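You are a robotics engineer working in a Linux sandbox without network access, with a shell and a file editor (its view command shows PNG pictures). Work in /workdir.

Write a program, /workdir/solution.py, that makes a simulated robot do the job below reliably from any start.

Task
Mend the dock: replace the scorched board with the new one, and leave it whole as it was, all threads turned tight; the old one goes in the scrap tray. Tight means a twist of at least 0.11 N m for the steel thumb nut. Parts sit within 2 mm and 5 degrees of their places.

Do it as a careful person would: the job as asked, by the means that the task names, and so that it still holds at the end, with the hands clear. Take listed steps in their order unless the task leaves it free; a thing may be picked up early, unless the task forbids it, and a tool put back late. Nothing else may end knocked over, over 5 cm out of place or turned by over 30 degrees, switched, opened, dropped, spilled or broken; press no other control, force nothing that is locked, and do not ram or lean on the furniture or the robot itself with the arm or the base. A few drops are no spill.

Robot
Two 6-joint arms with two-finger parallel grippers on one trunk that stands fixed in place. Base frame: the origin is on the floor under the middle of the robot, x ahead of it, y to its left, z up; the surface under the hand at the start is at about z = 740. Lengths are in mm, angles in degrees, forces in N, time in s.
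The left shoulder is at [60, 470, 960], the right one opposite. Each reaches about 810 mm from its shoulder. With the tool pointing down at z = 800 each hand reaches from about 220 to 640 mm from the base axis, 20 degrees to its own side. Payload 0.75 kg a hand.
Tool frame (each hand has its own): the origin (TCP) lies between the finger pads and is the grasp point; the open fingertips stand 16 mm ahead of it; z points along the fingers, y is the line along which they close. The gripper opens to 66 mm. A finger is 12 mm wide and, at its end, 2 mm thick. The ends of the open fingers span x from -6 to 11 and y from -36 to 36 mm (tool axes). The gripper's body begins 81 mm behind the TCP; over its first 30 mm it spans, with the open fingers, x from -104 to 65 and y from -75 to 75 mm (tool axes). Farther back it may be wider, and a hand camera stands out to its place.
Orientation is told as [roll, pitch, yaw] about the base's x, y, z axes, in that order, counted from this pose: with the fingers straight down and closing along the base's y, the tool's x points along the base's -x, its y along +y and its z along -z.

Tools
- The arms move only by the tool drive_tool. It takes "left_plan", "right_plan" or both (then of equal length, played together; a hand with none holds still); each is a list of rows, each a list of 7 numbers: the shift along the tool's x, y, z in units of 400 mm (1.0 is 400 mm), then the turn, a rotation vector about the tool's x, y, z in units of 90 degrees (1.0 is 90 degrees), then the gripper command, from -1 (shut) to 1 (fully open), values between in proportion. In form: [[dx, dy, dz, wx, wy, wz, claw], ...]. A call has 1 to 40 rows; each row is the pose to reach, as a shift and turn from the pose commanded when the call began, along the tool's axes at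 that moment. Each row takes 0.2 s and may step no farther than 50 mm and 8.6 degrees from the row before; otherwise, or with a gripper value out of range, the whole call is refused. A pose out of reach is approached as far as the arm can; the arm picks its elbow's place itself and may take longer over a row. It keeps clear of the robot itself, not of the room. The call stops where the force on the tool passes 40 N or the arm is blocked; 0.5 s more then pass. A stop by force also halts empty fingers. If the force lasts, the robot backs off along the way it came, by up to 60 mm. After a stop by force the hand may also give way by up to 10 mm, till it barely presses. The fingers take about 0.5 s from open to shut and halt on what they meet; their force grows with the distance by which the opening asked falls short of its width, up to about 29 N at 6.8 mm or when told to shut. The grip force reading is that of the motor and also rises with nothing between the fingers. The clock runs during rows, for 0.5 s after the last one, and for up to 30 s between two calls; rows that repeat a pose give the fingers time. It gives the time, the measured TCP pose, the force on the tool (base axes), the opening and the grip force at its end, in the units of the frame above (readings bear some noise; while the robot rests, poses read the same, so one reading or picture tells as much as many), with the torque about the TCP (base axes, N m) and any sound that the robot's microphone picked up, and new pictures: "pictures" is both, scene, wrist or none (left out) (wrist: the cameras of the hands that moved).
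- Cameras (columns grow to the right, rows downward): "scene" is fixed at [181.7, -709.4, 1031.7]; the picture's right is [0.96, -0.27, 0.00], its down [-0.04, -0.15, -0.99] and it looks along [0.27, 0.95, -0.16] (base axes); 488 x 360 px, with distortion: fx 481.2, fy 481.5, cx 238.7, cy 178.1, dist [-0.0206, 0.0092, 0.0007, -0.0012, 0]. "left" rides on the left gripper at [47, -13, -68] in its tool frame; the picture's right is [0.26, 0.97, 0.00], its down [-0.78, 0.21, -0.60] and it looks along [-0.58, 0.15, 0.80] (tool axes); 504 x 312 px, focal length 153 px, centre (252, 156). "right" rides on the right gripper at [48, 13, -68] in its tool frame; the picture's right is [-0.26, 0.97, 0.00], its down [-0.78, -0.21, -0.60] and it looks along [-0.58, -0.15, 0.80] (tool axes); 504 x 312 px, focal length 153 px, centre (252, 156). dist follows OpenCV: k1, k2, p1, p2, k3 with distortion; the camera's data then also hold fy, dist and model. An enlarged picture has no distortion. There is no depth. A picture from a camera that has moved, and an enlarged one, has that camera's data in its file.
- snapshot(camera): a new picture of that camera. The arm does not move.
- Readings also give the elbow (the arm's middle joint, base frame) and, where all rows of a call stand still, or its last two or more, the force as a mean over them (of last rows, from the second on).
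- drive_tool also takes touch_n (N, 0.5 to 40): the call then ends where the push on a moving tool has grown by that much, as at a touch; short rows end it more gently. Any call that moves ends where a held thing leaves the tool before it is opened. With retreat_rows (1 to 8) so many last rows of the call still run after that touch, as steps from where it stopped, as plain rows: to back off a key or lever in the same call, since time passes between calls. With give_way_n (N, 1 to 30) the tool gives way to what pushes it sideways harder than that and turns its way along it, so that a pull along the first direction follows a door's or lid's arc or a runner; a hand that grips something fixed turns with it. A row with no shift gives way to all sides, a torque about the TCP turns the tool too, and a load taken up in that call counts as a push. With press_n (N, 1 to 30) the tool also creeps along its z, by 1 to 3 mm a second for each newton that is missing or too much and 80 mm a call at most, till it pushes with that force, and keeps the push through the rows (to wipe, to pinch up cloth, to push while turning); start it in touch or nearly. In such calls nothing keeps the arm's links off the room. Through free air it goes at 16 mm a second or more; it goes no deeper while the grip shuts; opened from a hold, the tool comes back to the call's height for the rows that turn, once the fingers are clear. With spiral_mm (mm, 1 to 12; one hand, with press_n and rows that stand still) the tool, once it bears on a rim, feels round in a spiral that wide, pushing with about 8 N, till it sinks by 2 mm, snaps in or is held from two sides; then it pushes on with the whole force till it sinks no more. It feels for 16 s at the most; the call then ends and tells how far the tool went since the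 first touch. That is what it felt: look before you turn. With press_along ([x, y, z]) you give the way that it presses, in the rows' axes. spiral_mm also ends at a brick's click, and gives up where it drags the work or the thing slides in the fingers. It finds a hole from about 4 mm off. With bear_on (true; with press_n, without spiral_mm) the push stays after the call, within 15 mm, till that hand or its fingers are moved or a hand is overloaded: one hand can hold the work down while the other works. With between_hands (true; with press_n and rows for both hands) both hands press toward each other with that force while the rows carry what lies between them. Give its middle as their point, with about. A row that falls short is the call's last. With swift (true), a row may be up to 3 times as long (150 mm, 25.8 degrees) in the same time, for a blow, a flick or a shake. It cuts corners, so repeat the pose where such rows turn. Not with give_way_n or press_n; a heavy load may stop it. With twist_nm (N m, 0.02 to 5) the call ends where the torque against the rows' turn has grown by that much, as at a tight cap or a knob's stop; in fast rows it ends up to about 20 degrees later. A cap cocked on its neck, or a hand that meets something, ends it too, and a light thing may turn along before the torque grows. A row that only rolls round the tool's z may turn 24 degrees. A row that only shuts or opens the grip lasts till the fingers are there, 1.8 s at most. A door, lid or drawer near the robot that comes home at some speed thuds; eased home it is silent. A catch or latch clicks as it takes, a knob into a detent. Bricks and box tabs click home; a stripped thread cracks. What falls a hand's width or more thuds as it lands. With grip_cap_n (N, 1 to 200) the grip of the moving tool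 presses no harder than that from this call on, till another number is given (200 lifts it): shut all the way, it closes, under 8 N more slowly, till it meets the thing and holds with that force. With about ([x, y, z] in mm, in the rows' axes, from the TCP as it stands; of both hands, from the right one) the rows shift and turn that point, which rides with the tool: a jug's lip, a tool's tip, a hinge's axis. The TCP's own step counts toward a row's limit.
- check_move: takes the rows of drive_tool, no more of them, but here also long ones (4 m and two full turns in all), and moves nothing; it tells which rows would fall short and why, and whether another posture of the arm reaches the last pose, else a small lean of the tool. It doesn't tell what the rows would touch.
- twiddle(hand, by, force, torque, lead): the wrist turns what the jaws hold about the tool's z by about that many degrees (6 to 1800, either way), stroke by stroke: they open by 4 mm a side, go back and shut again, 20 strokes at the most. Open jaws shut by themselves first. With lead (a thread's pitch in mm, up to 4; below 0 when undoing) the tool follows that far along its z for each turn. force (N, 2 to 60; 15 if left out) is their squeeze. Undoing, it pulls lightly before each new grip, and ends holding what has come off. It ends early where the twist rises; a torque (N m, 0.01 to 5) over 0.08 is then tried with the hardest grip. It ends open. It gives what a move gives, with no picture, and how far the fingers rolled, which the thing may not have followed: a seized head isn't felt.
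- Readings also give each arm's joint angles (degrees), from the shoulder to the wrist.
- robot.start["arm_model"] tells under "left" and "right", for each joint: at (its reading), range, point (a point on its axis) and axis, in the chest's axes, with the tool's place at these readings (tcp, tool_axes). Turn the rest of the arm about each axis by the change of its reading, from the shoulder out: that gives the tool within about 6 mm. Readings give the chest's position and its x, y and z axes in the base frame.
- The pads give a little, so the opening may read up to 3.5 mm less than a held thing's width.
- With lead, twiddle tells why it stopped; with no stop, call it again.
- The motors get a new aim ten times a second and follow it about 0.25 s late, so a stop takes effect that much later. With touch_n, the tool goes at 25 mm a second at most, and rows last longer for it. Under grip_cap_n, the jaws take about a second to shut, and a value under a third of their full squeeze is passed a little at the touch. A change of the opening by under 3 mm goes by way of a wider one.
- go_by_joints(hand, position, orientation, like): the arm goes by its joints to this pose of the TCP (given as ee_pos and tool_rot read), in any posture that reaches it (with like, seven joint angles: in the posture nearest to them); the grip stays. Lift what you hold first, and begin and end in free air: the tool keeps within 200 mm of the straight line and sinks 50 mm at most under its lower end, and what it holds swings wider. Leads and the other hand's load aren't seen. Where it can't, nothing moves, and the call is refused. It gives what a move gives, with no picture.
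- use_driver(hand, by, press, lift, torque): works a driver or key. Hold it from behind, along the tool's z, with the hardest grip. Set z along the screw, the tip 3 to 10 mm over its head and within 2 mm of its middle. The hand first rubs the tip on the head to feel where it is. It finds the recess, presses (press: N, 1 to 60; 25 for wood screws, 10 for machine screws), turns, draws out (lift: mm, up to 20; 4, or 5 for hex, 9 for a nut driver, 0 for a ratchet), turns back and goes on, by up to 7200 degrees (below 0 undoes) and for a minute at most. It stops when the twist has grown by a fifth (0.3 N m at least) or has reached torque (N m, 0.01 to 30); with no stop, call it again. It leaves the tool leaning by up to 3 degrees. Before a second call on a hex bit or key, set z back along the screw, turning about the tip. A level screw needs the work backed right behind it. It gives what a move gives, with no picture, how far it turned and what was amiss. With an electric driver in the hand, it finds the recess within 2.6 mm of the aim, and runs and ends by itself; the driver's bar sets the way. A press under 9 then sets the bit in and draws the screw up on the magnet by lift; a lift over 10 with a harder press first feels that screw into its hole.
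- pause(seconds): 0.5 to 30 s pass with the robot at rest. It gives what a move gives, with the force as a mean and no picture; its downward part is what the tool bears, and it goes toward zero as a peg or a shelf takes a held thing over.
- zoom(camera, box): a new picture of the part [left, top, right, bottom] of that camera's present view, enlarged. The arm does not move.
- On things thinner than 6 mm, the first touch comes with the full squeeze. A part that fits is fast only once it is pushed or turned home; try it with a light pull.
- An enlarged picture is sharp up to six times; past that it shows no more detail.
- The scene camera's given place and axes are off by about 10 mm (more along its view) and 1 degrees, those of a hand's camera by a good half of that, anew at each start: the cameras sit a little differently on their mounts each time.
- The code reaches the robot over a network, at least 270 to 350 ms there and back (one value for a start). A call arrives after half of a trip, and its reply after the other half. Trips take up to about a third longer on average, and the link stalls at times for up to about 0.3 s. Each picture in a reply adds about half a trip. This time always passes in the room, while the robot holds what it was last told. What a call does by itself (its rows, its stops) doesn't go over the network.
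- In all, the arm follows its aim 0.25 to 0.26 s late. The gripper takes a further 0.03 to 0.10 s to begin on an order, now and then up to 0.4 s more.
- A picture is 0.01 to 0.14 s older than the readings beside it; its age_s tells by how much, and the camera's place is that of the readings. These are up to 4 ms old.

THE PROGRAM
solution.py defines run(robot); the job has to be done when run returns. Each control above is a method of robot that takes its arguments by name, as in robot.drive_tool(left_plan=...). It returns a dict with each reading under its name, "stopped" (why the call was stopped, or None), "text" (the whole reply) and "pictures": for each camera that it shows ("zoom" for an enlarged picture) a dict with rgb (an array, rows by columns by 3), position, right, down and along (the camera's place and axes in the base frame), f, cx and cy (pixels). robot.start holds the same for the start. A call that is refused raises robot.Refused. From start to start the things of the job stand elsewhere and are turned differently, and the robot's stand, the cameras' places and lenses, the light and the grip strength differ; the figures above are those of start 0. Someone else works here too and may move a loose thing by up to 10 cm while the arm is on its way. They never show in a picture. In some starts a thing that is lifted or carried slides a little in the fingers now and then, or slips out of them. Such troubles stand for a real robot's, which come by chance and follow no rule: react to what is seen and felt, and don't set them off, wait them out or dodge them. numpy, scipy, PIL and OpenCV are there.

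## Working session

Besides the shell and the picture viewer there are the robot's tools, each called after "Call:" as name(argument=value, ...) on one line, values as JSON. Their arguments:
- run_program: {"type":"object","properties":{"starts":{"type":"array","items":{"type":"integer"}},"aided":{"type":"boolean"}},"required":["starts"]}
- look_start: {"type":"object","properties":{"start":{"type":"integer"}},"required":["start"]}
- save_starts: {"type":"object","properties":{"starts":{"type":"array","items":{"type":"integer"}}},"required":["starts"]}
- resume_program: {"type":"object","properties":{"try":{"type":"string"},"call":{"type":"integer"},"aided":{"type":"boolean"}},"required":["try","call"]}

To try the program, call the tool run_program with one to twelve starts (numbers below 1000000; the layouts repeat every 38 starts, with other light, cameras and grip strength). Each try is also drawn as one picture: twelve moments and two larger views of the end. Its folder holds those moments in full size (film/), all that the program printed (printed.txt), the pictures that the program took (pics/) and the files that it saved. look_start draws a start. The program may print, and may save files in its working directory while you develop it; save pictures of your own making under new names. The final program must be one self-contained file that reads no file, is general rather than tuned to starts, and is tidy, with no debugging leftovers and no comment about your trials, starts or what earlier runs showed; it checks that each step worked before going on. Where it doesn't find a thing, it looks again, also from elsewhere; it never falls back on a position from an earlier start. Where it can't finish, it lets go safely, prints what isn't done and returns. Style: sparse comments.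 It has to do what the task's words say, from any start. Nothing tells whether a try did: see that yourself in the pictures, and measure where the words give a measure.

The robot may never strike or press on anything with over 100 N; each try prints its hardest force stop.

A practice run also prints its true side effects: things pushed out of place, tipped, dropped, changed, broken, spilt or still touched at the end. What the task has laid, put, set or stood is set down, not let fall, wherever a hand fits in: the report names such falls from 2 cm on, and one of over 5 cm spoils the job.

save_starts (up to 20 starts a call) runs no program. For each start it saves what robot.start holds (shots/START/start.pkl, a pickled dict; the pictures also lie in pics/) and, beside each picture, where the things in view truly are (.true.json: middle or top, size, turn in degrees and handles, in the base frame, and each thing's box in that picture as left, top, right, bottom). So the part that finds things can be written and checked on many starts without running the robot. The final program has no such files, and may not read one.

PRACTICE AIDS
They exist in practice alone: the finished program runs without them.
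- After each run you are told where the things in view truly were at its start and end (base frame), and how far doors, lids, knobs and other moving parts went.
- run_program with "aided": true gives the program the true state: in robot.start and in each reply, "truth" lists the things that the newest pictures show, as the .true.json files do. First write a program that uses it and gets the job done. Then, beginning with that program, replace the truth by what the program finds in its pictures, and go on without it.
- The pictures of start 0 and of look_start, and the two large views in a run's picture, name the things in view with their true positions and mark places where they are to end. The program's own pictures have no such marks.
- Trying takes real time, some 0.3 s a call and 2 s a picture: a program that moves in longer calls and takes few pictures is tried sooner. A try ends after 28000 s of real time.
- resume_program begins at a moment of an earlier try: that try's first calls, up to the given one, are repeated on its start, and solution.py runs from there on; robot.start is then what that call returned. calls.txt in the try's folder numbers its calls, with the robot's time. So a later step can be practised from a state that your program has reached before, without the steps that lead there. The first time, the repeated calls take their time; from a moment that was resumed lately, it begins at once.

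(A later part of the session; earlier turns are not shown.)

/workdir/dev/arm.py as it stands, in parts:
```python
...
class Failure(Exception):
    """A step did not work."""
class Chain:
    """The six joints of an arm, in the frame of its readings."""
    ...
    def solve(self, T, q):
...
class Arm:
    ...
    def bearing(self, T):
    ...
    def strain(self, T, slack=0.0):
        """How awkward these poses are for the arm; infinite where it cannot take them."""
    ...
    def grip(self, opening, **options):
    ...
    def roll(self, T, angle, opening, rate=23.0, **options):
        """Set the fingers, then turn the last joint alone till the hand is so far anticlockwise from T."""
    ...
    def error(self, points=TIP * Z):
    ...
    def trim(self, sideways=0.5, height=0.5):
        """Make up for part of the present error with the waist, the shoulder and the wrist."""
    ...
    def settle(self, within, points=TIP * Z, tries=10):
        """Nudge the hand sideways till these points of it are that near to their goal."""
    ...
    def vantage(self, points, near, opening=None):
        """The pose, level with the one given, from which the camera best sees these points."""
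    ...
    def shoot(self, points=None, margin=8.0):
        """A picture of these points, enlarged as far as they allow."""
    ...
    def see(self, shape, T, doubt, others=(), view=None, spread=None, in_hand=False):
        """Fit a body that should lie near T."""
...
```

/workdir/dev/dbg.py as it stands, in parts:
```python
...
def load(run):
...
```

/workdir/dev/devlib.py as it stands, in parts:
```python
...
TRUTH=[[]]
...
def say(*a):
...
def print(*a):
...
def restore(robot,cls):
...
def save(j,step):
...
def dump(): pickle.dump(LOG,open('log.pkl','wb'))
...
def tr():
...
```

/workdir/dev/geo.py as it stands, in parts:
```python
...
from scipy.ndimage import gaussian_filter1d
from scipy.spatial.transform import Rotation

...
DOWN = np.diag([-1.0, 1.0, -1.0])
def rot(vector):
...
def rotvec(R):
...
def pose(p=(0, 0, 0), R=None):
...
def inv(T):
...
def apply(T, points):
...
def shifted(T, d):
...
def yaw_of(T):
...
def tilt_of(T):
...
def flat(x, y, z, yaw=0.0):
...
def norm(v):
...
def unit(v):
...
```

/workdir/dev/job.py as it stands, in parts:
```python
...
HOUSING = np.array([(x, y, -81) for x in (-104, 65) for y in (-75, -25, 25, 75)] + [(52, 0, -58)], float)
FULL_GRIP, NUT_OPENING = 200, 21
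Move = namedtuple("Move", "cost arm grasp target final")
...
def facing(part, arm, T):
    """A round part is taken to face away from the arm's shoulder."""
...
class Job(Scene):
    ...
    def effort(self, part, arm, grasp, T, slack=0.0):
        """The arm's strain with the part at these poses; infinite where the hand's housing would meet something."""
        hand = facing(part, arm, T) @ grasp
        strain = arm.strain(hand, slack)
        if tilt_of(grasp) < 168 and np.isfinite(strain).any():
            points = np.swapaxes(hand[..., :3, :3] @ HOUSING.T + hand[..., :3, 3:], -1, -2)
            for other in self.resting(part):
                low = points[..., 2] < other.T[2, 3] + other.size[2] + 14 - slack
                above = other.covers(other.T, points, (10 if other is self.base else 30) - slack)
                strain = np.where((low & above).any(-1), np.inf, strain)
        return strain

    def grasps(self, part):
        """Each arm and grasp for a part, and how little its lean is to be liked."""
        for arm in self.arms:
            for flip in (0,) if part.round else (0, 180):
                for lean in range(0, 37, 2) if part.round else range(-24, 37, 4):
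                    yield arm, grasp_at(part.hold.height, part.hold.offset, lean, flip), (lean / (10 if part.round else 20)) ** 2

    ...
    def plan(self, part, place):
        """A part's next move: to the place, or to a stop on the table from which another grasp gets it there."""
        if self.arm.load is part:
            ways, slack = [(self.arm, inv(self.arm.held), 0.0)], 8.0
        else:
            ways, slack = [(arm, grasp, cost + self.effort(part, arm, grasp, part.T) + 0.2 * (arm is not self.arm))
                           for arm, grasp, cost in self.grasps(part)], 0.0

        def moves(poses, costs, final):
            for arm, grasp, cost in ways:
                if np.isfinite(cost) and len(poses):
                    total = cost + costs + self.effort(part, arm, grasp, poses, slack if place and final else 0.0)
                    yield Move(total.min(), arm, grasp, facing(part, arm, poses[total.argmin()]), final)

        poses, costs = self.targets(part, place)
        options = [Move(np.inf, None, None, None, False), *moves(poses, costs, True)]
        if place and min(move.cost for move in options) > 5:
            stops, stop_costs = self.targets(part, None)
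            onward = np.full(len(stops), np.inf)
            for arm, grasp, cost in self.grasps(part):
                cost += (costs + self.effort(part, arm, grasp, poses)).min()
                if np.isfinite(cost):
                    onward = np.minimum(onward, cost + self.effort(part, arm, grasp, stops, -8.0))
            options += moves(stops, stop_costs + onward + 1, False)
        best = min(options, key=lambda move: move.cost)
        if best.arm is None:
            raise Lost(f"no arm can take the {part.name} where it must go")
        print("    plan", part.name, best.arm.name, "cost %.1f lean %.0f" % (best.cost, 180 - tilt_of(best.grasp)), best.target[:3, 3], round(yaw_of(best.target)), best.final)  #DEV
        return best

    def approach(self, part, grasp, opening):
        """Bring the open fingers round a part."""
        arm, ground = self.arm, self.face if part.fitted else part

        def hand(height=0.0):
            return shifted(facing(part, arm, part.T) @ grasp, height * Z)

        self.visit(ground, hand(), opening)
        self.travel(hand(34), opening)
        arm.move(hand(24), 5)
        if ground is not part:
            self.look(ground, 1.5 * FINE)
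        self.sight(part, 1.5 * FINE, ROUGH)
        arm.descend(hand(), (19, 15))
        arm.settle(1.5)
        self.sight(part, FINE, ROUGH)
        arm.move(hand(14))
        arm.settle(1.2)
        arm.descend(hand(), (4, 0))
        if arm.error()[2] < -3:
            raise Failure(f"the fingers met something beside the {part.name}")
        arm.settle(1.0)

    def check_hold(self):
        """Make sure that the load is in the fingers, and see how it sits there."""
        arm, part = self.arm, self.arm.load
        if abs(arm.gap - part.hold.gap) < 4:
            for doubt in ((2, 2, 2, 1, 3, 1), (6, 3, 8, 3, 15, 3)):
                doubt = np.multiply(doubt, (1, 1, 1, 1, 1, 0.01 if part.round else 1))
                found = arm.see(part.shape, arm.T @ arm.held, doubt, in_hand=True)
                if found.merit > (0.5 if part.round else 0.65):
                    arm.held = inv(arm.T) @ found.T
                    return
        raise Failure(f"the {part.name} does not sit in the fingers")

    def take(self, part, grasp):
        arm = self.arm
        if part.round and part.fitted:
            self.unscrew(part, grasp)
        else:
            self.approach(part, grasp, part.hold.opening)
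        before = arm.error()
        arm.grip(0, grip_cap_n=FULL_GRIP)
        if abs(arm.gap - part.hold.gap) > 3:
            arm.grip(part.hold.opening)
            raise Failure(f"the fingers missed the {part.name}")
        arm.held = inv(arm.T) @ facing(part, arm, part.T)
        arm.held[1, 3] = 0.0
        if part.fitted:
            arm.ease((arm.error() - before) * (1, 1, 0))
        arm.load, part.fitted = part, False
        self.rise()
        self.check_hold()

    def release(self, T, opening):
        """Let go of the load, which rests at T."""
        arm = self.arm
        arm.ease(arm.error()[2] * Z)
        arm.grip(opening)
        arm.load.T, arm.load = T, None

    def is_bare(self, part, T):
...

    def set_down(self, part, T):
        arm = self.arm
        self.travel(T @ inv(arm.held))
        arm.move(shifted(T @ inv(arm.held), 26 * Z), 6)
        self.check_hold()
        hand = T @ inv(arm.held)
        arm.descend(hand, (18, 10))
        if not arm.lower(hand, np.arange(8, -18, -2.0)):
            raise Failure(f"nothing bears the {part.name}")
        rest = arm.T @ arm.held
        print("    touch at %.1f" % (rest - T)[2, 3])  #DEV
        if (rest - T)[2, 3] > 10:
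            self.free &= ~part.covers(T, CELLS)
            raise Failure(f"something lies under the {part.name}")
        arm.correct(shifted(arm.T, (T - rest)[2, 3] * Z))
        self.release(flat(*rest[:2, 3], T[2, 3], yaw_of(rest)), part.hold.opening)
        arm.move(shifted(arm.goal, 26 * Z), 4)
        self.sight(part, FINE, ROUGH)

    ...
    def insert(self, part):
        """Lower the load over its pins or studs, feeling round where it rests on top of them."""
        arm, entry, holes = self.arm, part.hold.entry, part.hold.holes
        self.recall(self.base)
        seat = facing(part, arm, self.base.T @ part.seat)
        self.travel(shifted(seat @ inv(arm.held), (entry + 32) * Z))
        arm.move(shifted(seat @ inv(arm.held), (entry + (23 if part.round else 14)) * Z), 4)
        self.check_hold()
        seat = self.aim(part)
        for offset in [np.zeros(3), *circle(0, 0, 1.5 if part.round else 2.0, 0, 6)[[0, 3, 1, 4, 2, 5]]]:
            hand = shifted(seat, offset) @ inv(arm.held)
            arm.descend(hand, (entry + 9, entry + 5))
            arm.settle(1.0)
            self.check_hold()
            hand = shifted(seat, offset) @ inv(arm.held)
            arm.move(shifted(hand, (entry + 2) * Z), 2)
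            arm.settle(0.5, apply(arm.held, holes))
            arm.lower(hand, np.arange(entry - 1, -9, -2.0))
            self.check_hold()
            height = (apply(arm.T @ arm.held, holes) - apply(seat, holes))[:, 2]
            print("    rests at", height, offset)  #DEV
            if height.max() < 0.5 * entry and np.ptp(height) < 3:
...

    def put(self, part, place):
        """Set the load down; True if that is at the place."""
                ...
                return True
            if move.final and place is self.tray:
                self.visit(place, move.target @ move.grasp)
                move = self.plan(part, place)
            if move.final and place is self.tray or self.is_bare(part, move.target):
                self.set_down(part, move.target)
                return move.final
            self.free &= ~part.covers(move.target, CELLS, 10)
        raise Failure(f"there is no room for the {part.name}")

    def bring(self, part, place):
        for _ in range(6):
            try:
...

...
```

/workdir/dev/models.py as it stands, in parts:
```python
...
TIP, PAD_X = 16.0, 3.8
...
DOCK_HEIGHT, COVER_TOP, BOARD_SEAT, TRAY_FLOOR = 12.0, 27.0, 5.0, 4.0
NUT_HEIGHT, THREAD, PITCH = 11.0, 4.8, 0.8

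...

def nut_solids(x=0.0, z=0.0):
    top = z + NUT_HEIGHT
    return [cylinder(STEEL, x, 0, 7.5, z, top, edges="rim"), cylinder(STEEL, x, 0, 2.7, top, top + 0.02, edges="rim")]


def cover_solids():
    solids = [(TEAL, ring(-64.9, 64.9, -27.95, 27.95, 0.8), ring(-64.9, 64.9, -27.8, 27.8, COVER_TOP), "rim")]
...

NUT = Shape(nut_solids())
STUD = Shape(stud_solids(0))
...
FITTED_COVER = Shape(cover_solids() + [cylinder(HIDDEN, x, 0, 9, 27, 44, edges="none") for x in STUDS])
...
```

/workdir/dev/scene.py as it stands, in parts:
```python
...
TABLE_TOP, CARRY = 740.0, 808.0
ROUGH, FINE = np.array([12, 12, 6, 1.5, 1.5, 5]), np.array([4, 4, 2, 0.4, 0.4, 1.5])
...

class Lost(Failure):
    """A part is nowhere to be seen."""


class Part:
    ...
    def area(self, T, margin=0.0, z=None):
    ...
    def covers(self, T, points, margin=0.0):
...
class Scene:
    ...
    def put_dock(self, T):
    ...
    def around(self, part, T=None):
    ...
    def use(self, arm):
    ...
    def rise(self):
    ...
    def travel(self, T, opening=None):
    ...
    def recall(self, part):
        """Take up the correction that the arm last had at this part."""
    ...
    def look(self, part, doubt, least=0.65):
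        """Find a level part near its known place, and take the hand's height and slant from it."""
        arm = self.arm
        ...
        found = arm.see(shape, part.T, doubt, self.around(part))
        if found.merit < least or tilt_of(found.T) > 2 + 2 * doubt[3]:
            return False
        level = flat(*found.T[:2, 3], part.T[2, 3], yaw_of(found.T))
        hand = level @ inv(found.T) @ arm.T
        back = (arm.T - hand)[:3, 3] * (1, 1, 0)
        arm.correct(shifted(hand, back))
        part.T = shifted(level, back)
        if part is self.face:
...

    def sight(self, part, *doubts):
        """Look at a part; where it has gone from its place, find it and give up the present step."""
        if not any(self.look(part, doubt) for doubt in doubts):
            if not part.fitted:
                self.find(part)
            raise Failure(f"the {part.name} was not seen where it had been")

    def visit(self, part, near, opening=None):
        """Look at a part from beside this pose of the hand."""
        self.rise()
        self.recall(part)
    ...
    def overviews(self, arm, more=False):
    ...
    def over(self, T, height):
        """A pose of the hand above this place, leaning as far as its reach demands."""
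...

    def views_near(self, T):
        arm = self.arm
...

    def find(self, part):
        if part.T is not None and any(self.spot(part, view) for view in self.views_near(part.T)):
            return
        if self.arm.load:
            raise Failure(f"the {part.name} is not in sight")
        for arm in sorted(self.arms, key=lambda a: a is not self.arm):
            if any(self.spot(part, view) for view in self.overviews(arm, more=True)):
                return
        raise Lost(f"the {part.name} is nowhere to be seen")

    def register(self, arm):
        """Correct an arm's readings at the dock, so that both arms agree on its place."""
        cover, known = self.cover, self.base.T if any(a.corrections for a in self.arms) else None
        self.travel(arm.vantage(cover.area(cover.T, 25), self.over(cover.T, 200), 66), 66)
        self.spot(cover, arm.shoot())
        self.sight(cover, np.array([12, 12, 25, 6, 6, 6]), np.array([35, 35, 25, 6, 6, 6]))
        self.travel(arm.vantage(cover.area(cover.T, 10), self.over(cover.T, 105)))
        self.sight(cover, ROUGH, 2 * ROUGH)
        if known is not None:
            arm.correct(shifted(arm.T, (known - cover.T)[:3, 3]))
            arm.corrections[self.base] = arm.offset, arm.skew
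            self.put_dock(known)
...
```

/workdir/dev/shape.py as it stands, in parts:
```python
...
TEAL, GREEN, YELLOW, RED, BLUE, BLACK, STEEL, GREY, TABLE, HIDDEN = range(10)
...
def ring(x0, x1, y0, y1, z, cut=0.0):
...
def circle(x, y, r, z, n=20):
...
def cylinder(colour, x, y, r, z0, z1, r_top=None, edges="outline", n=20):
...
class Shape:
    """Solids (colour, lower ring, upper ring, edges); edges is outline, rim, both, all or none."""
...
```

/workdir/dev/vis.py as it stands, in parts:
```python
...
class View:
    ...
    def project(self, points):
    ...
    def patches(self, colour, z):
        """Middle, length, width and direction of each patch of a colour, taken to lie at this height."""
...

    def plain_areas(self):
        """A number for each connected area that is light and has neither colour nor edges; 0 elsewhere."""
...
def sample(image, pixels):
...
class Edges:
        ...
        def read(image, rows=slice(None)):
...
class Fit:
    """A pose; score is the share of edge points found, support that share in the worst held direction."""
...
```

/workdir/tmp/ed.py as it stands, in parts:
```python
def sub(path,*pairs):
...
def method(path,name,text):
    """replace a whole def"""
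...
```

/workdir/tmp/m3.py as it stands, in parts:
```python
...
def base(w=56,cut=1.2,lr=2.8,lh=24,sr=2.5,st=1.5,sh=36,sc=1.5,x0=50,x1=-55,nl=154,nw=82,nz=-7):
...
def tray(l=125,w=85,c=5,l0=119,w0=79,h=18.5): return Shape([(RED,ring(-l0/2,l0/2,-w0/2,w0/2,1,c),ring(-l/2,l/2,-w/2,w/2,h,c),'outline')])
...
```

```bash
cd /workdir; sed -n '/STEP lift off/,$p' runs/026_start0/trace.txt | sed 's/ Tz [-0-9.]*//; s/ ([-0-9. ]*) F/ F/' | cut -c1-125; tail -8 runs/026_start9/trace.txt | cut -c1-150;  grep TRAY runs/026_start9/trace.txt
```

```text
STEP lift off the cover
    plan cover left cost 2.7 lean 4 [262. 144. 740.] -90 True
  [202] 348.3 l (276.8 -32.8 815.5) e(-1.3 0.1 -0.5) F(0.1 -1.5 -3.1) q7 -1.8 gap 25.8
  [203] 349.9 l (381.1 66.8 835.6) e(3.3 1.8 -0.4) F(5.3 -6.2 -0.9) q7 -42.8 gap 65.8
    <204> FITTED_COVER 0.98 0.98 at (379.7 49.0 752.7) -90.9 tilt 0.2 moved (1.8 -0.0 0.7) (0.2 -0.1 0.0)
  [205] 351.8 l (380.0 45.0 815.0) e(0.6 0.3 -1.0) F(-3.7 5.9 0.7) q7 -41.6 gap 65.8
  [206] 353.9 l (380.0 44.1 791.3) e(0.6 -0.5 0.7) F(0.8 -0.3 2.7) q7 -41.4 gap 65.8
    <207> FITTED_COVER 0.98 0.94 at (379.8 49.3 751.4) -90.8 tilt 0.2 moved (0.3 0.6 -0.6) (-0.0 -0.2 0.1)
  [208] 355.9 l (379.2 45.2 785.1) e(-0.4 -0.0 -0.5) F(0.4 -0.1 2.3) q7 -41.4 gap 65.8
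  [209] 357.1 l (378.8 45.4 780.4) e(-0.7 0.1 -1.2) F(0.1 1.5 1.1) q7 -41.4 gap 65.8
    <210> FITTED_COVER 0.97 0.91 at (379.3 49.3 752.0) -90.7 tilt 0.1 moved (-0.3 -0.1 -0.0) (-0.0 -0.1 0.0)
  [211] 358.9 l (378.7 45.3 779.2) e(-0.5 0.1 -1.4) F(0.1 0.3 1.2) q7 -41.4 gap 65.8
  [212] 360.6 l (378.9 45.1 770.2) e(-0.3 -0.1 -0.4) F(-1.0 0.7 2.2) q7 -41.4 gap 65.8
  [213] 361.8 l (379.2 44.9 767.0) e(0.1 -0.3 0.4) F(0.5 0.3 1.5) q7 -41.4 gap 65.8
  [214] 363.8 l (377.9 43.9 766.1) e(-1.2 -1.3 -0.6) F(0.8 -1.7 6.5) q7 -41.7 gap 55.4
  [215] 364.9 l (377.8 43.9 766.2) e(-0.1 -0.3 -0.5) F(-0.6 -0.7 0.0) q7 -41.7 gap 55.4
  [216] 367.8 l (377.0 43.8 820.2) e(-0.9 -0.5 -1.9) F(1.5 -0.4 -3.2) q7 -41.1 gap 55.4
    <217> COVER 0.98 0.97 at (378.2 48.8 806.0) -91.0 tilt 0.4 moved (0.0 -1.1 -0.3) (0.2 -0.2 -0.2)
    plan cover left cost 2.0 lean 4 [262. 144. 740.] -90 True
  [218] 370.5 l (363.7 138.8 821.1) e(1.7 -1.0 -1.2) F(4.2 -4.5 -2.4) q7 -47.9 gap 55.4
    bare 29 0
  [220] 372.9 l (262.3 138.8 820.8) e(0.2 -0.9 -1.5) F(3.2 -3.3 -3.1) q7 -37.1 gap 55.4
  [221] 375.4 l (263.1 138.2 781.3) e(1.1 -1.5 0.9) F(-0.1 -0.7 1.4) q7 -38.4 gap 55.4
    <222> COVER 0.99 0.99 at (264.2 143.0 766.8) -90.0 tilt 0.2 moved (-0.0 0.0 -0.0) (0.0 -0.0 0.0)
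  [223] 377.6 l (262.2 139.3 772.5) e(0.2 -0.5 0.1) F(1.1 0.0 2.1) q7 -38.4 gap 55.4
  [224] 379.0 l (260.5 141.4 763.5) e(-1.5 1.6 -0.9) F(-0.5 0.4 1.4) q7 -38.7 gap 55.4
  [225] 380.3 l (260.4 141.0 761.2) e(-1.6 1.2 -1.2) F(-0.6 1.1 1.0) q7 -38.8 gap 55.4
  [226] 381.5 l (260.7 140.9 759.5) e(-1.3 1.1 -0.9) F(-0.8 0.9 1.3) q7 -38.8 gap 55.4
  [227] 382.8 l (260.8 141.0 757.1) e(-1.2 1.2 -1.3) F(-0.1 0.4 2.6) q7 -38.9 gap 55.4
  [228] 384.1 l (260.7 141.1 755.0) e(-1.3 1.3 -1.4) F(-0.2 0.9 1.3) q7 -39.0 gap 55.4
  [229] 385.3 l (261.0 140.7 754.6) e(-1.1 0.9 0.2) F(0.1 1.9 4.7) q7 -39.0 gap 55.4
  [230] 386.6 l (261.3 140.4 754.5) e(-0.8 0.6 2.1) F(-2.0 3.8 9.1) q7 -39.0 gap 55.4
    touch at 0.2
  [231] 387.7 l (261.5 139.6 754.3) e(-0.6 -0.2 -0.1) F(1.1 -0.8 1.9) q7 -39.2 gap 55.4
  [232] 389.1 l (261.3 139.6 754.2) e(-0.8 -0.2 -0.2) F(1.0 -1.0 0.7) q7 -39.2 gap 65.9
  [233] 391.4 l (259.0 142.1 777.4) e(-3.0 2.3 -3.0) F(1.2 -0.6 -3.7) q7 -38.6 gap 65.9
    <234> COVER 0.99 0.97 at (262.6 144.6 739.8) -90.4 tilt 0.3 moved (1.4 -0.1 -0.2) (0.3 -0.1 -0.3)
STATE 234 4 391.4
      TRUE new(465 -90 748;-156,0) cov(264 140 756;-90,0) ste(279 -34 745;24,0) ste(264 29 745;68,0) sco(381 46 765;-90,0) ba
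STEP put the scorched board in the tray
    plan scorched board left cost 1.2 lean 4 [401.95 202.33 744.  ] 12 True
  [235] 394.5 l (260.8 139.6 814.8) e(-1.2 -0.1 -1.2) F(0.4 -1.5 -3.5) q7 -37.7 gap 65.9
  [236] 397.0 l (378.4 65.7 814.3) e(-0.8 0.5 -1.7) F(-5.0 4.3 0.1) q7 -42.9 gap 32.0
    <237> BASE 0.86 0.80 at (379.2 48.6 751.1) -91.0 tilt 0.6 moved (-0.0 -0.7 -0.9) (-0.3 -0.5 -0.2)
  [238] 398.8 l (377.0 44.5 814.3) e(-1.4 -0.5 -1.7) F(-3.6 4.8 0.0) q7 -41.4 gap 32.0
  [239] 400.8 l (378.3 44.6 786.5) e(-0.2 -0.4 0.4) F(-0.3 -0.4 2.4) q7 -41.3 gap 32.0
    <240> BASE 0.89 0.82 at (379.1 49.5 752.2) -91.0 tilt 0.1 moved (0.6 0.4 0.2) (0.1 -0.0 0.0)
    <241> OLD_BOARD 0.98 0.98 at (379.4 49.7 757.4) -90.8 tilt 0.2 moved (0.3 0.3 0.4) (0.2 0.0 0.1)
  [242] 403.4 l (377.1 46.1 778.3) e(-2.2 0.7 -2.8) F(-4.8 5.1 1.1) q7 -41.3 gap 32.0
  [243] 404.7 l (376.9 46.8 775.5) e(-2.4 1.3 -1.6) F(-2.2 4.5 1.8) q7 -41.3 gap 32.0
  [244] 405.8 l (378.7 44.8 775.7) e(-0.7 -0.7 -1.4) F(2.3 -2.4 -1.3) q7 -41.3 gap 32.0
    <245> OLD_BOARD 0.98 0.98 at (379.4 49.4 757.1) -90.8 tilt 0.0 moved (0.0 -0.1 0.1) (0.0 0.0 0.0)
  [246] 407.5 l (378.4 44.6 774.8) e(-1.0 -0.7 -1.3) F(-1.9 2.4 -0.3) q7 -41.4 gap 32.0
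  [247] 408.6 l (378.1 44.9 775.0) e(-1.3 -0.4 -1.1) F(-1.2 0.8 -1.3) q7 -41.4 gap 32.0
  [248] 409.7 l (378.7 44.0 776.4) e(-0.7 -1.3 0.3) F(-0.5 0.5 -1.8) q7 -41.4 gap 32.0
  [249] 410.7 l (379.2 44.4 776.5) e(-0.2 -0.9 0.4) F(0.2 -0.6 -0.1) q7 -41.4 gap 32.0
  [250] 412.4 l (380.7 44.8 767.3) e(1.4 -0.5 1.2) F(-0.7 0.8 1.6) q7 -41.6 gap 32.0
  [251] 413.7 l (378.8 47.6 759.8) e(-0.6 2.3 -2.3) F(-2.5 4.8 1.8) q7 -41.6 gap 32.0
  [252] 414.7 l (379.4 46.3 760.1) e(0.0 1.0 -2.0) F(1.1 -0.5 0.1) q7 -41.6 gap 32.0
  [253] 416.2 l (377.8 45.5 760.4) e(-1.6 0.2 -1.7) F(-2.1 2.0 -0.1) q7 -41.5 gap 18.9
  [254] 417.3 l (377.9 45.4 760.5) e(0.2 0.9 -1.6) F(0.6 0.1 -0.5) q7 -41.5 gap 18.9
  [255] 419.9 l (378.2 44.1 811.1) e(0.4 -0.4 -0.6) F(0.5 -0.5 -4.5) q7 -40.9 gap 18.9
    <256> OLD_BOARD 0.99 0.98 at (379.8 47.0 808.4) -91.0 tilt 0.2 moved (0.0 -1.3 0.4) (0.2 0.3 -0.2)
    plan scorched board left cost 0.6 lean 4 [401.95 202.33 744.  ] 12 True
  [257] 422.5 l (444.7 103.5 812.0) e(0.2 0.8 -2.1) F(-5.7 4.4 0.5) q7 56.9 gap 18.9
    <258> TRAY 0.84 0.83 at (403.3 206.0 741.6) 12.3 tilt 0.0 moved (1.4 3.7 1.6) (0.0 0.0 0.7)
    plan scorched board left cost 0.6 lean 4 [403.31 206.01 744.  ] 12 True
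  [259] 425.4 l (406.4 206.6 810.9) e(0.6 0.1 -0.2) F(4.6 -3.7 -3.1) q7 51.6 gap 18.9
  [260] 427.7 l (406.4 205.5 772.9) e(0.6 -1.0 -0.2) F(0.4 0.1 1.5) q7 51.5 gap 18.9
    <261> OLD_BOARD 0.99 0.99 at (403.8 205.5 770.2) 11.9 tilt 0.2 moved (-0.0 0.0 0.0) (-0.0 -0.1 0.1)
  [262] 429.8 l (406.7 206.4 764.8) e(0.8 -0.1 -0.2) F(0.6 0.0 1.6) q7 52.1 gap 18.9
  [263] 431.3 l (406.7 206.4 757.2) e(0.8 -0.1 0.2) F(0.1 -0.3 1.8) q7 52.2 gap 18.9
  [264] 432.6 l (406.3 206.7 754.9) e(0.5 0.2 -0.1) F(0.8 -0.4 1.5) q7 52.2 gap 18.9
  [265] 433.8 l (406.3 206.6 753.2) e(0.5 0.1 0.2) F(0.8 -0.4 1.8) q7 52.2 gap 18.9
  [266] 435.1 l (406.5 206.7 751.3) e(0.7 0.2 0.3) F(0.5 0.0 1.7) q7 52.3 gap 18.9
  [267] 436.4 l (406.3 206.6 749.1) e(0.4 0.1 0.1) F(0.2 -0.4 0.9) q7 52.3 gap 18.9
  [268] 437.6 l (405.5 207.5 746.0) e(-0.4 1.0 -0.9) F(-0.4 1.1 2.4) q7 52.3 gap 18.9
  [269] 438.9 l (406.0 207.1 745.9) e(0.2 0.7 0.9) F(-1.3 1.2 5.4) q7 52.6 gap 18.9
    touch at -1.1
  [270] 439.9 l (406.0 207.2 747.1) e(0.2 0.8 0.1) F(0.7 -0.9 0.3) q7 52.5 gap 18.9
  [271] 441.6 l (405.9 207.1 747.1) e(0.1 0.7 0.1) F(-0.6 0.6 -0.5) q7 52.5 gap 31.8
  [272] 443.9 l (404.1 208.9 770.2) e(-1.7 2.4 -2.8) F(0.7 -0.3 -2.3) q7 52.5 gap 31.8
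    <273> OLD_BOARD 0.85 0.76 at (403.1 206.3 744.0) 12.5 tilt 0.0 moved (-0.4 -0.4 -0.0) (-0.0 0.0 -0.0)
STATE 273 5 443.9
      TRUE new(465 -90 748;-156,0) cov(264 140 756;-90,0) ste(279 -34 745;24,0) ste(264 29 745;68,0) sco(407 203 752;13,0) sc
STEP fit the new board
    plan new board right cost 2.4 lean 12 [379.13  49.4  757.  ] -91 True
  [274] 447.0 l (406.4 207.8 814.9) e(0.5 1.3 -1.1) F(-0.1 -0.8 -3.3) q7 52.0 gap 31.8
  [275] 449.9 l (282.1 398.6 966.0) e(2.1 -1.4 2.0) F(1.9 -1.7 0.0) q7 16.5 gap 65.9
  [276] 453.4 r (444.0 -78.2 814.4) e(-2.3 -0.0 -1.6) F(-3.8 -4.3 1.1) q7 24.7 gap 31.7
    <277> NEW_BOARD 0.96 0.96 at (463.9 -87.1 737.4) -154.0 tilt 0.2 moved (1.7 -6.9 -2.6) (-0.1 -0.2 0.3)
  [278] 455.1 r (470.5 -88.0 814.1) e(2.9 -3.1 -1.9) F(-4.5 -5.5 1.0) q7 21.5 gap 31.7
  [279] 458.0 r (469.3 -86.9 769.7) e(1.7 -2.0 -0.6) F(0.7 0.4 2.7) q7 21.9 gap 31.7
    <280> NEW_BOARD 0.00 0.00 at (462.8 -86.6 739.9) -154.0 tilt 0.0 moved (-0.7 0.3 -0.1) (-0.0 0.0 0.1)
    <281> NEW_BOARD 0.00 0.00 at (464.9 -88.0 740.0) -154.1 tilt 0.0 moved (1.3 -1.1 0.0) (-0.0 0.0 -0.1)
  [282] 462.4 r (468.5 -86.6 813.2) e(0.9 -1.7 -2.8) F(1.4 0.3 -3.6) q7 21.2 gap 31.7
    <284> NEW_BOARD 0.75 0.67 at (460.3 -171.0 740.4) 25.2 tilt 0.1 moved (-0.8 -0.6 0.4) (-0.0 -0.1 0.2)
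    <284> NEW_BOARD 0.98 0.98 at (460.3 -171.0 740.5) -154.8 tilt 0.1 moved (-0.8 -0.6 0.5) (0.0 -0.1 0.2)
Trying again: the new board was not seen where it had been.
    touch at 0.3
  [241] 413.9 r (357.2 -155.5 754.0) e(-0.8 0.8 0.2) (0.2 0.1 0.0) F(-0.7 -0.6 0.2) Tz 0.08 q7 -58.8 gap 55.0
  [242] 415.5 r (357.3 -155.6 753.9) e(-0.7 0.7 0.1) (0.2 0.1 0.0) F(0.0 -0.8 0.8) Tz -0.01 q7 -58.7 gap 66.0
  [243] 418.0 r (355.5 -157.9 777.4) e(-2.5 -1.6 -2.4) (-0.3 0.4 0.1) F(1.3 1.1 -3.2) Tz -0.06 q7 -57.1 gap 66.0
    <244> COVER 0.99 0.95 at (358.0 -159.4 739.6) -90.0 tilt 0.1 moved (0.3 0.7 -0.4) (0.1 0.0 0.0)
STATE 244 4 418.0
      TRUE new(320 12 748;143,0) cov(357 -159 756;-89,0) ste(390 -289 745;30,0) ste(454 -224 745;77,0) bas(480 -55 766;-90,0) scr(609 37 750;-77,0)
STEP put the scorched board in the tray
    <21> TRAY 0.09 0.09 at (690.1 266.3 739.8) 54.5 tilt 0.3 moved (9.5 -1.4 -0.2) (0.3 0.2 -5.7)
    <22> TRAY 0.93 0.84 at (612.2 32.9 748.0) 101.8 tilt 1.8 moved (-7.3 -4.6 8.0) (0.0 -1.8 -0.3)
    <40> TRAY 0.79 0.66 at (614.3 44.5 749.4) 103.6 tilt 2.2 moved (-6.9 2.7 9.4) (0.8 -2.1 0.3)
    <43> TRAY 0.90 0.85 at (617.0 42.7 750.1) 103.7 tilt 2.4 moved (-8.2 5.1 10.1) (0.7 -2.3 -0.5)
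```

```bash
cd /workdir/tmp; cat > k6.py <<'E'
import sys,pickle; sys.path.insert(0,'/workdir/dev')
from arm import *
np.set_printoptions(precision=1,suppress=True,linewidth=200)
st=pickle.load(open('/workdir/shots/9/start.pkl','rb'))
m=st['arm_model']['left']; print(m['range']); c=Chain(st,'left'); print(c.points, c.home)
for lean,z in ((0,760),(36,760),(36,830),(14,800),(14,835)):
    o=[]
    for r in (560,575,586,592,596,600):
        R=rot(-lean*Y)@DOWN; wz=z-200*R[2,2]-c.points[1][2]
        T=pose(c.points[1]+(np.sqrt(r*r-wz*wz),0,wz)+200*R[:,2],R)
        try: q=c.solve(T,c.home); o.append((r,q[[1,2,4]].round().tolist()))
        except Failure: o.append((r,None))
    print(lean,z,o)
E
python3 k6.py
```

```text
[[-175.0, 175.0], [-104.0, 70.0], [0.0, 0.0], [2.0, 178.0], [-175.0, 175.0], [-105.0, 126.0], [-175.0, 175.0]]
[[  60.1  470.1  912. ]
 [  60.1  470.1  960. ]
 [ 149.7  355.  1228.8]
 [ 272.1  197.8 1211. ]
 [ 333.3  119.3 1202.1]
 [ 332.   120.5 1097.4]] [52.1 17.3 77.8  0.1 85.8 51.8]
0 760 [(560, [57.0, 56.0, 67.0]), (575, [61.0, 48.0, 71.0]), (586, [64.0, 41.0, 75.0]), (592, [67.0, 36.0, 78.0]), (596, [69.0, 32.0, 80.0]), (600, [71.0, 27.0, 82.0])]
36 760 [(560, [61.0, 56.0, 28.0]), (575, [64.0, 48.0, 32.0]), (586, [68.0, 40.0, 36.0]), (592, [70.0, 36.0, 38.0]), (596, [72.0, 32.0, 40.0]), (600, [75.0, 27.0, 43.0])]
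36 830 [(560, [53.0, 56.0, 35.0]), (575, [58.0, 48.0, 39.0]), (586, [61.0, 40.0, 42.0]), (592, [64.0, 36.0, 45.0]), (596, [66.0, 32.0, 47.0]), (600, [68.0, 27.0, 49.0])]
14 800 [(560, [53.0, 56.0, 57.0]), (575, [57.0, 48.0, 61.0]), (586, [61.0, 41.0, 65.0]), (592, [63.0, 36.0, 67.0]), (596, [65.0, 32.0, 69.0]), (600, [68.0, 27.0, 71.0])]
14 835 [(560, [50.0, 56.0, 60.0]), (575, [54.0, 48.0, 64.0]), (586, [58.0, 41.0, 68.0]), (592, [60.0, 36.0, 70.0]), (596, [62.0, 32.0, 72.0]), (600, [64.0, 27.0, 75.0])]
```

```bash
cd /workdir/tmp; python3 - <<'E'
from ed import *
sub('vis',('''    def plain_areas(self):''','''    def rings(self, middle, z, radii):
        """Strength and place of the clearest few sets of circles with these radii, near middle and at this height."""
        steps = 0.7 * np.arange(-190, 191)
        grid = np.stack(np.meshgrid(middle[0] + steps, middle[1] + steps, z), axis=-1)[:, :, 0]
        down, across = np.gradient(cv2.GaussianBlur(sample(self.light, self.project(grid)), (0, 0), 0.8))
        slope, spoke = (across + 1j * down) ** 2, steps[176:-176] + 1j * steps[176:-176, None]
        slope /= np.abs(slope) + 1e-4
        weight = sum(np.exp(-(np.abs(spoke) - r) ** 2 / 0.5) / np.sqrt(r) for r in radii)
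        score = fftconvolve(slope, weight / weight.sum() * np.exp(-2j * np.angle(spoke)), "same").real
        peaks = (score == cv2.dilate(score, np.ones((21, 21)))) & (score > 0.25)
        return sorted(zip(score[peaks], grid[peaks]), key=lambda peak: -peak[0])[:4]

    def plain_areas(self):'''))
sub('geo',('from scipy.spatial','from scipy.signal import fftconvolve\nfrom scipy.spatial'))
sub('scene',('''class Lost(Failure):
    """A part is nowhere to be seen."""
''','''class Moved(Failure):
    """A part has been found away from its known place."""


class Hopeless(Failure):
    """Trying again would not help."""
'''),('raise Lost(','raise Hopeless('),
('''        """Find a level part near its known place, and take the hand's height and slant from it."""''','''        """Find a part near its known place, and take the hand's height and slant from it."""'''),
('tilt_of(found.T) > 2 + 2 * doubt[3]','tilt_of(inv(part.T) @ found.T) > 2 + 2 * doubt[3]'),
('''        level = flat(*found.T[:2, 3], part.T[2, 3], yaw_of(found.T))
        hand = level @ inv(found.T) @ arm.T
''','''        rest = flat(*found.T[:2, 3], part.T[2, 3], yaw_of(found.T @ inv(part.T))) @ pose(R=part.T)
        hand = rest @ inv(found.T) @ arm.T
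'''),('shifted(level, back)','shifted(rest, back)'))
method('scene','sight','''
    def sight(self, part, *doubts):
        """Look at a part; where it has gone from its place, find it and give up the present step."""
        if any(self.look(part, doubt) for doubt in doubts):
            return
        if part.fitted and not part.round:
            raise Failure(f"the {part.name} could not be made out")
        self.find(part)
        raise Moved(f"the {part.name} was not where it had been")
''')
method('scene','spot','''
    def identify(self, part, starts, doubt, view):
        """The best fit of a part from any of these poses; yellow tape tells the new board from the old."""
        best = Fit(None)
        for T in starts:
            found = self.arm.see(part.shape, T, doubt, (), view, np.multiply(doubt, (4, 4, 4, 1.7, 1.7, 2)))
            tape = sample(view.colour[YELLOW], view.project(apply(found.T, ring(-4, 4, -6, 6, 15)))[None]).mean() > 0.5
            if found.merit > best.merit and (part.colour != GREEN or tape == (part is self.new)):
                best = found
        return best

    def spot(self, part, view, fallen=False):
        """Pick a part out of a wide view; a fallen one may lie aslant on something else."""
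        z, least = (TABLE_TOP + DOCK_HEIGHT, 0.8) if part.fitted else (TABLE_TOP, 0.8 if part.hold else 0.7)
        best = Fit(None)
        for middle, length, width, yaw in view.patches(part.colour, z + part.outline):
            near = min(norm(middle - arm.shoulder[:2]) for arm in self.arms) < (690 if part.fitted else 800)
            near = near if part.T is None else norm(middle - part.T[:2, 3]) < 180
            if not (near and 0.7 < length / part.size[0] < 1.5 and 0.6 < width / part.size[1] < 1.9):
                continue
            close = self.arm.shoot(part.area(flat(*middle, z, yaw), 22), 4)
            starts = flat(*middle, z, yaw + np.array((0, 180) if part.hold else (0,)))
            found = self.identify(part, starts, (10, 10, 10, 3, 3, 10), close)
            if fallen and found.merit < 0.88:
                nearer = unit(close.cam[:3, 3] - starts[0, :3, 3])
                starts = [shifted(T, k * nearer) @ pose(R=rot(tilt)) for T in starts for k in (14, 36)
                          for tilt in (0 * X, 20 * X, -20 * X, 16 * Y, -16 * Y)]
                found = max(found, self.identify(part, starts, (10, 10, 12, 11, 9, 10), close), key=lambda f: f.merit)
            if found.merit > best.merit and (fallen or tilt_of(found.T) < 10):
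                best = found
        if best.merit < least:
            return False
        aslant, raised = fallen and tilt_of(best.T) > 3.5, fallen and best.T[2, 3] > z + 5
        part.T = best.T if aslant else flat(*best.T[:2, 3], best.T[2, 3] if raised else z, yaw_of(best.T))
        if part.fitted:
            self.put_dock(part.T)
        return True

    def spot_nut(self, nut):
        """Look for a nut round its known place: on the table, in the tray or on the cover."""
        arm, cover = self.arm, self.cover
        view = arm.shoot(circle(*nut.T[:2, 3], 110, TABLE_TOP))
        twin = next(other for other in self.nuts if other is not nut)
        for z in (TABLE_TOP, cover.T[2, 3] + COVER_TOP):
            for _, top in view.rings(nut.T[:2, 3], z + NUT_HEIGHT, NUT_RADII):
                if norm((top - twin.T[:3, 3])[:2]) < 14 or cover.covers(cover.T, top) != (z > TABLE_TOP):
                    continue
                T = flat(*top[:2], z + TRAY_FLOOR * self.tray.covers(self.tray.T, top))
                found = arm.see(NUT, T, (5, 5, 5, 0.1, 0.1, 0.01), self.around(nut, T))
                if found.merit > 0.72:
                    on_dock = self.base.covers(self.base.T, top, (36, 14))
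                    nut.T = flat(*found.T[:2, 3], (found.T if on_dock else T)[2, 3])
                    return True
        return False
''')
method('scene','views_near','''
    def vantages_near(self, T):
        yield self.rise()
        for shift in (0 * X, 60 * Y, -60 * Y, 60 * X, -60 * X):
            side = shifted(T, shift)
            yield self.travel(self.arm.vantage(circle(*side[:2, 3], 70, TABLE_TOP), self.over(side, 140)))
''')
method('scene','find','''
    def find(self, part):
        """Look for a part round its last known place, and then from high above."""
        if part.T is not None:
            for _ in self.vantages_near(part.T):
                if self.spot_nut(part) if part.round else self.spot(part, self.arm.shoot(), part.hold is not None):
                    part.fitted = self.is_seated(part)
                    return self.put_dock(self.base.T)
        if self.arm.load:
            raise Failure(f"the {part.name} is not in sight")
        for arm in () if part.round else sorted(self.arms, key=lambda a: a is not self.arm):
            if any(self.spot(part, view) for view in self.overviews(arm, more=True)):
                return
        raise Hopeless(f"the {part.name} is nowhere to be seen")

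    def is_seated(self, part):
        if part.seat is None:
            return False
        off = inv(self.base.T @ part.seat) @ part.T
        return bool(norm(off[:2, 3]) < 7 and (part.round or off[2, 3] < 3.5 and norm(rotvec(off)) < 3.5))
''')
sub('models',('NUT_HEIGHT, THREAD, PITCH = 11.0, 4.8, 0.8','NUT_HEIGHT, NUT_RADII, THREAD, PITCH = 11.0, (7.5, 2.7), 4.8, 0.8'),
('''    top = z + NUT_HEIGHT
    return [cylinder(STEEL, x, 0, 7.5, z, top, edges="rim"), cylinder(STEEL, x, 0, 2.7, top, top + 0.02, edges="rim")]


''',''),('def nut_solids(x=0.0, z=0.0):\n',''),
('NUT = Shape(nut_solids())','''NUT = Shape([cylinder(STEEL, 0, 0, NUT_RADII[0], 0, NUT_HEIGHT, edges="rim"),
             cylinder(STEEL, 0, 0, NUT_RADII[1], NUT_HEIGHT, NUT_HEIGHT + 0.02, edges="rim")])'''))
sub('job',('range(-24, 37, 4)','range(-24, 41, 4)'),('other.size[2] + 14 - slack','other.size[2] + 11 - slack'),('raise Lost(','raise Hopeless('),
('''        arm.load, part.fitted = part, False
        self.rise()
''','''        if part.fitted and part.round:
            self.try_lift(part)
        arm.load, part.fitted = part, False
        self.rise()
'''),
('''    def set_down(self, part, T):''','''    def set_down(self, part, T, tray=None):'''),
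('''        self.check_hold()
        hand = T @ inv(arm.held)
        arm.descend(hand, (18, 10))
''','''        self.check_hold()
        if tray:
            inside = inv(tray.T) @ T
            self.sight(tray, 1.5 * FINE, ROUGH)
            T = tray.T @ inside
        hand = T @ inv(arm.held)
        arm.descend(hand, (20, 10))
'''),
('''            if move.final and place is self.tray:
                self.visit(place, move.target @ move.grasp)
                move = self.plan(part, place)
            if move.final and place is self.tray or self.is_bare(part, move.target):
                self.set_down(part, move.target)
                return move.final
''','''            if move.final and place is self.tray:
                self.visit(place, move.target @ move.grasp)
                move = self.plan(part, place)
                if move.final:
                    self.set_down(part, move.target, place)
                    return True
            self.recall(self.base)
            if self.is_bare(part, move.target):
                self.set_down(part, move.target)
                return move.final
'''),
)
t=open('/workdir/dev/job.py').read()
a=t.index('    def bring')
t=t[:a]+'''    def recover(self, part):
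        """After a failed step, empty the hand and learn where the part is."""
        arm = self.arm
        if arm.load:
            arm.grip(0)
            if abs(arm.gap - part.hold.gap) < 4:
                self.put(part, None)
                return
        arm.grip(max(part.hold.opening, arm.gap))
        if arm.load:
            last = arm.T @ arm.held
            arm.load, part.T = None, flat(*last[:2, 3], TABLE_TOP, yaw_of(last))
            self.find(part)
        self.rise()

    def shift(self, part, place):
        """Move a part once; True if it is then at the place."""
        if part.fitted and place is self.base:
            return True
        if not self.arm.load:
            if part is self.cover and place and part.T[2, 3] > TABLE_TOP + 1:
                return self.shift(part, None) and False
            move = self.plan(part, place)
            self.use(move.arm)
            if part is self.cover and place and move.final:
                # The cover will hide the base from the hand that carries it.
                self.hover(self.base, lambda: self.base.T @ move.grasp, part.hold.opening)
            self.take(part, move.grasp)
        return self.put(part, place)

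    def bring(self, part, place):
        failed = False
        for _ in range(8):
            try:
                if failed:
                    self.recover(part)
                failed = False
                if self.shift(part, place):
                    if part.round and place:
                        self.screw(part)
                    return
            except Hopeless:
                raise
            except Failure as failure:
                print(f"Trying again: {failure}.")
                tr(); save(self, self.done)  #DEV
                failed = not isinstance(failure, Moved)
        raise Failure(f"too many tries with the {part.name} failed")

    # ------------------------------------------------------------ the thumb nuts

    def spindle(self, nut, lean, offset=0.0):
        """The pose of the hand that turns a nut."""
        foot = flat(*nut.T[:2, 3], self.base.T[2, 3] + COVER_TOP, self.arm.bearing(nut.T))
        return foot @ pose(9.2 * Z, rot(-lean * Y) @ DOWN) @ pose((-offset, 0, 3 - TIP))

    def reach_for(self, nut, lean):
        if norm((self.arm.T - self.spindle(nut, lean))[:3, 3]) > 10:
            self.approach(nut, inv(facing(nut, self.arm, nut.T)) @ self.spindle(nut, lean, 1.5), NUT_OPENING)

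    def wind_back(self, hand, angle):
        arm = self.arm
        arm.roll(hand, angle, NUT_OPENING)
        for _ in range(3):
            if abs(arm.error()[2]) > 1.5:
                arm.trim(0.3, 0.5)
                arm.roll(hand, angle, NUT_OPENING)
        arm.settle(1.4)

    def note_height(self, nut, height):
        nut.seat[2, 3] = COVER_TOP + np.clip(height, 0, THREAD)
        nut.T = flat(*nut.T[:2, 3], (self.base.T @ nut.seat)[2, 3])

    def gauge(self, nut):
        """How far a nut stands above the cover."""
        self.look(self.cover, FINE)
        found = self.arm.see(NUT, nut.T, (4, 4, 4, 0.3, 0.3, 0.01), self.around(nut))
        print("    gauge %.1f" % ((found.T - self.base.T)[2, 3] - COVER_TOP)); tr()  #DEV
        if found.merit < 0.6:
            raise Failure("a thumb nut was not seen on its stud")
        nut.T = flat(*found.T[:2, 3], nut.T[2, 3])
        return (found.T - self.base.T)[2, 3] - COVER_TOP

    def stroke(self, nut, hand, angle, force, rate=23.0, **options):
        """Turn a nut anticlockwise in one grip; True if the twist asked for ended that."""
        arm = self.arm
        self.wind_back(hand, -angle / 2)
        if "twist_nm" in options:
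            arm.grip(0, grip_cap_n=force)
        stopped = arm.roll(hand, angle / 2, 0, rate, grip_cap_n=force, **options)
        if TRUTH[0] and options: arm.shoot(apply(nut.T, NUT.points)); tr()  #DEV
        if abs(arm.gap - nut.hold.gap) > 3:
            raise Failure("the fingers slid off a thumb nut")
        self.note_height(nut, nut.seat[2, 3] - COVER_TOP + PITCH * angle / 360)
        return stopped

    def unscrew(self, nut, grasp):
        lean = 180 - tilt_of(grasp)
        self.reach_for(nut, lean)
        for _ in range(3):
            if nut.seat[2, 3] < COVER_TOP + 0.25:
                for _ in range(2):
                    self.stroke(nut, self.spindle(nut, lean, 1.5), 67, FULL_GRIP, 8)
            while nut.seat[2, 3] < COVER_TOP + THREAD:
                self.stroke(nut, self.spindle(nut, lean), STROKE, 6)
            self.wind_back(facing(nut, self.arm, nut.T) @ grasp, 0)
            height = self.gauge(nut)
            if height > THREAD - 1.2:
                return
            self.note_height(nut, height - 0.7)
        raise Failure("a thumb nut would not come undone")

    def try_lift(self, nut):
        """Lift a nut a little, and put it back if the dock comes along."""
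        arm, down = self.arm, self.arm.goal
        arm.move(shifted(down, 7 * Z), 2)
        dock = arm.see(FITTED_COVER, self.cover.T, (4, 4, 4, 2, 3, 1.5))
        risen = ((dock.T - self.cover.T) @ nut.seat)[2, 3]
        print("    risen %.1f" % risen)  #DEV
        if dock.merit > 0.65 and risen > 3:
            arm.move(down, 2)
            self.note_height(nut, THREAD - 1)
            raise Failure("a thumb nut was still on its thread")

    def screw(self, nut):
        arm = self.arm
        lean = min((lean for lean in range(0, 37, 2) if np.isfinite(arm.strain(self.spindle(nut, lean), 3))), default=36)
        self.reach_for(nut, lean)
        for _ in range(3):
            while nut.seat[2, 3] > COVER_TOP + 1.5:
                self.stroke(nut, self.spindle(nut, lean), -STROKE, 8)
            self.wind_back(self.spindle(nut, lean), 0)
            height = self.gauge(nut)
            if height < 2.4:
                return self.tighten(nut, lean)
            self.note_height(nut, height)
        raise Failure("a thumb nut would not run down its thread")

    def tighten(self, nut, lean):
        arm = self.arm
        while nut.seat[2, 3] > COVER_TOP + 0.25:
            angle = min(STROKE, (nut.seat[2, 3] - COVER_TOP - 0.1) / PITCH * 360)
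            if self.stroke(nut, self.spindle(nut, lean), -angle, 10, twist_nm=0.02):
                break
        for _ in range(16):
            snug = self.stroke(nut, self.spindle(nut, lean, 1.5), -90, FULL_GRIP, 6, twist_nm=0.07)
            if snug and arm.roll(arm.goal, -28, 0, 3, twist_nm=TIGHT):
                if TRUTH[0]: arm.shoot(apply(nut.T, NUT.points)); tr()  #DEV
                arm.grip(NUT_OPENING)
                self.note_height(nut, 0)
                if self.gauge(nut) < 1.3:
                    return self.rise()
        raise Failure("a thumb nut would not come tight")

    def steps(self):
        first, second = self.nuts
        return [("find the things", self.survey),
                ("take off the first thumb nut", lambda: self.bring(first, None)),
                ("take off the second thumb nut", lambda: self.bring(second, None)),
                ("lift off the cover", lambda: self.bring(self.cover, None)),
                ("put the scorched board in the tray", lambda: self.bring(self.old, self.tray)),
                ("fit the new board", lambda: self.bring(self.new, self.base)),
                ("put the cover back", lambda: self.bring(self.cover, self.base)),
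                ("tighten the second thumb nut", lambda: self.bring(second, self.base)),
                ("tighten the first thumb nut", lambda: self.bring(first, self.base))]


def run(robot):
    job, done = restore(robot, Job)
    try:
        for name, step in job.steps()[done:]:
            job.done = done
            say("STEP", name)
            step()
            done += 1
            save(job, done)
        job.use(None)
    finally:
        dump()
'''
open('/workdir/dev/job.py','w').write(t)
sub('job',('FULL_GRIP, NUT_OPENING = 200, 21','FULL_GRIP, NUT_OPENING, STROKE, TIGHT = 200, 21, 315, 0.17'))
method('job','approach','''
    def hover(self, part, hand, opening):
        """Come to rest a little above the pose that hand() gives, and look at the part from there."""
        self.visit(part, hand(), opening)
        self.travel(shifted(hand(), 34 * Z))
        self.arm.move(shifted(hand(), 22 * Z), 5)
        self.sight(part, 1.5 * FINE, ROUGH)

    def approach(self, part, grasp, opening):
        """Bring the open fingers round a part."""
        arm = self.arm

        def hand(height=0.0):
            return facing(part, arm, part.T) @ pose(height * Z) @ grasp

        self.hover(self.face if part.fitted else part, hand, opening)
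        arm.descend([hand(18), hand(14)])
        self.sight(part, FINE, ROUGH)
        arm.move(hand(13))
        arm.settle(1.5)
        arm.descend([hand(4), hand()])
        if arm.error()[2] < -3:
            raise Failure(f"the fingers met something beside the {part.name}")
        arm.settle(1.2)
''')
method('arm','descend','''
    def descend(self, poses):
        """Go slowly through these poses, making up for part of the error before each."""
        for T in poses:
            self.trim(0.35, 0.5)
            self.move(T, 3.0)
''')
sub('job',('arm.descend(hand, (20, 10))','arm.descend([shifted(hand, height * Z) for height in (20, 10)])'),
('arm.descend(hand, (entry + 9, entry + 5))','arm.descend([shifted(hand, (entry + height) * Z) for height in (9, 5)])'),
("found.merit > (0.5 if part.round else 0.65)","found.merit > 0.65"))
E
cd ../dev; python3 build.py devlib job --state=../runs/026_start0/state_273.pkl
```

```text
(no output)
```

Call:
resume_program(try="026_start0", call=273, aided=true)

```text
start 0: the program ran to its end; ended at 1161 s after 472 calls; force stops 0; side effects: none; picture: runs/027_start0/film.png
truly, at the start (base frame, mm): new board middle [465.0, -90.0, 748.0], turned -156.0 degrees; dock cover middle [380.0, 45.0, 768.0], turned -90.0 degrees; steel thumb nut middle [380.0, 100.0, 784.0], turned -90.0 degrees; steel thumb nut middle [380.0, -5.0, 784.0], turned -90.0 degrees; scrap tray top [405.0, 204.0, 744.0], turned 13.0 degrees; scrap tray middle [405.0, 204.0, 750.0], turned 13.0 degrees; dock base middle [380.0, 45.0, 766.0], turned -90.0 degrees; dock leaflet middle [655.0, -64.0, 873.0], turned -95.0 degrees; middle frame middle [490.0, -480.0, 751.0], turned -92.0 degrees
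truly, at the end (base frame, mm): new board middle [381.0, 45.0, 765.0], turned -90.0 degrees; dock cover middle [381.0, 45.0, 768.0], turned -90.0 degrees; steel thumb nut middle [381.0, 100.0, 784.0], turned 57.0 degrees; steel thumb nut middle [381.0, -5.0, 784.0], turned 55.0 degrees; scorched board middle [407.0, 203.0, 752.0], turned 13.0 degrees; scrap tray top [405.0, 204.0, 744.0], turned 13.0 degrees; middle frame middle [490.0, -480.0, 751.0], turned -92.0 degrees; scrap tray middle [405.0, 204.0, 750.0], turned 13.0 degrees; screen unit middle [620.0, -490.0, 746.0], turned -88.0 degrees; dock base middle [381.0, 45.0, 766.0], turned -90.0 degrees; back shell middle [495.0, -700.0, 763.0], turned -90.0 degrees
Trying again: the new board was not where it had been.
Trying again: the new board would not go on.
```

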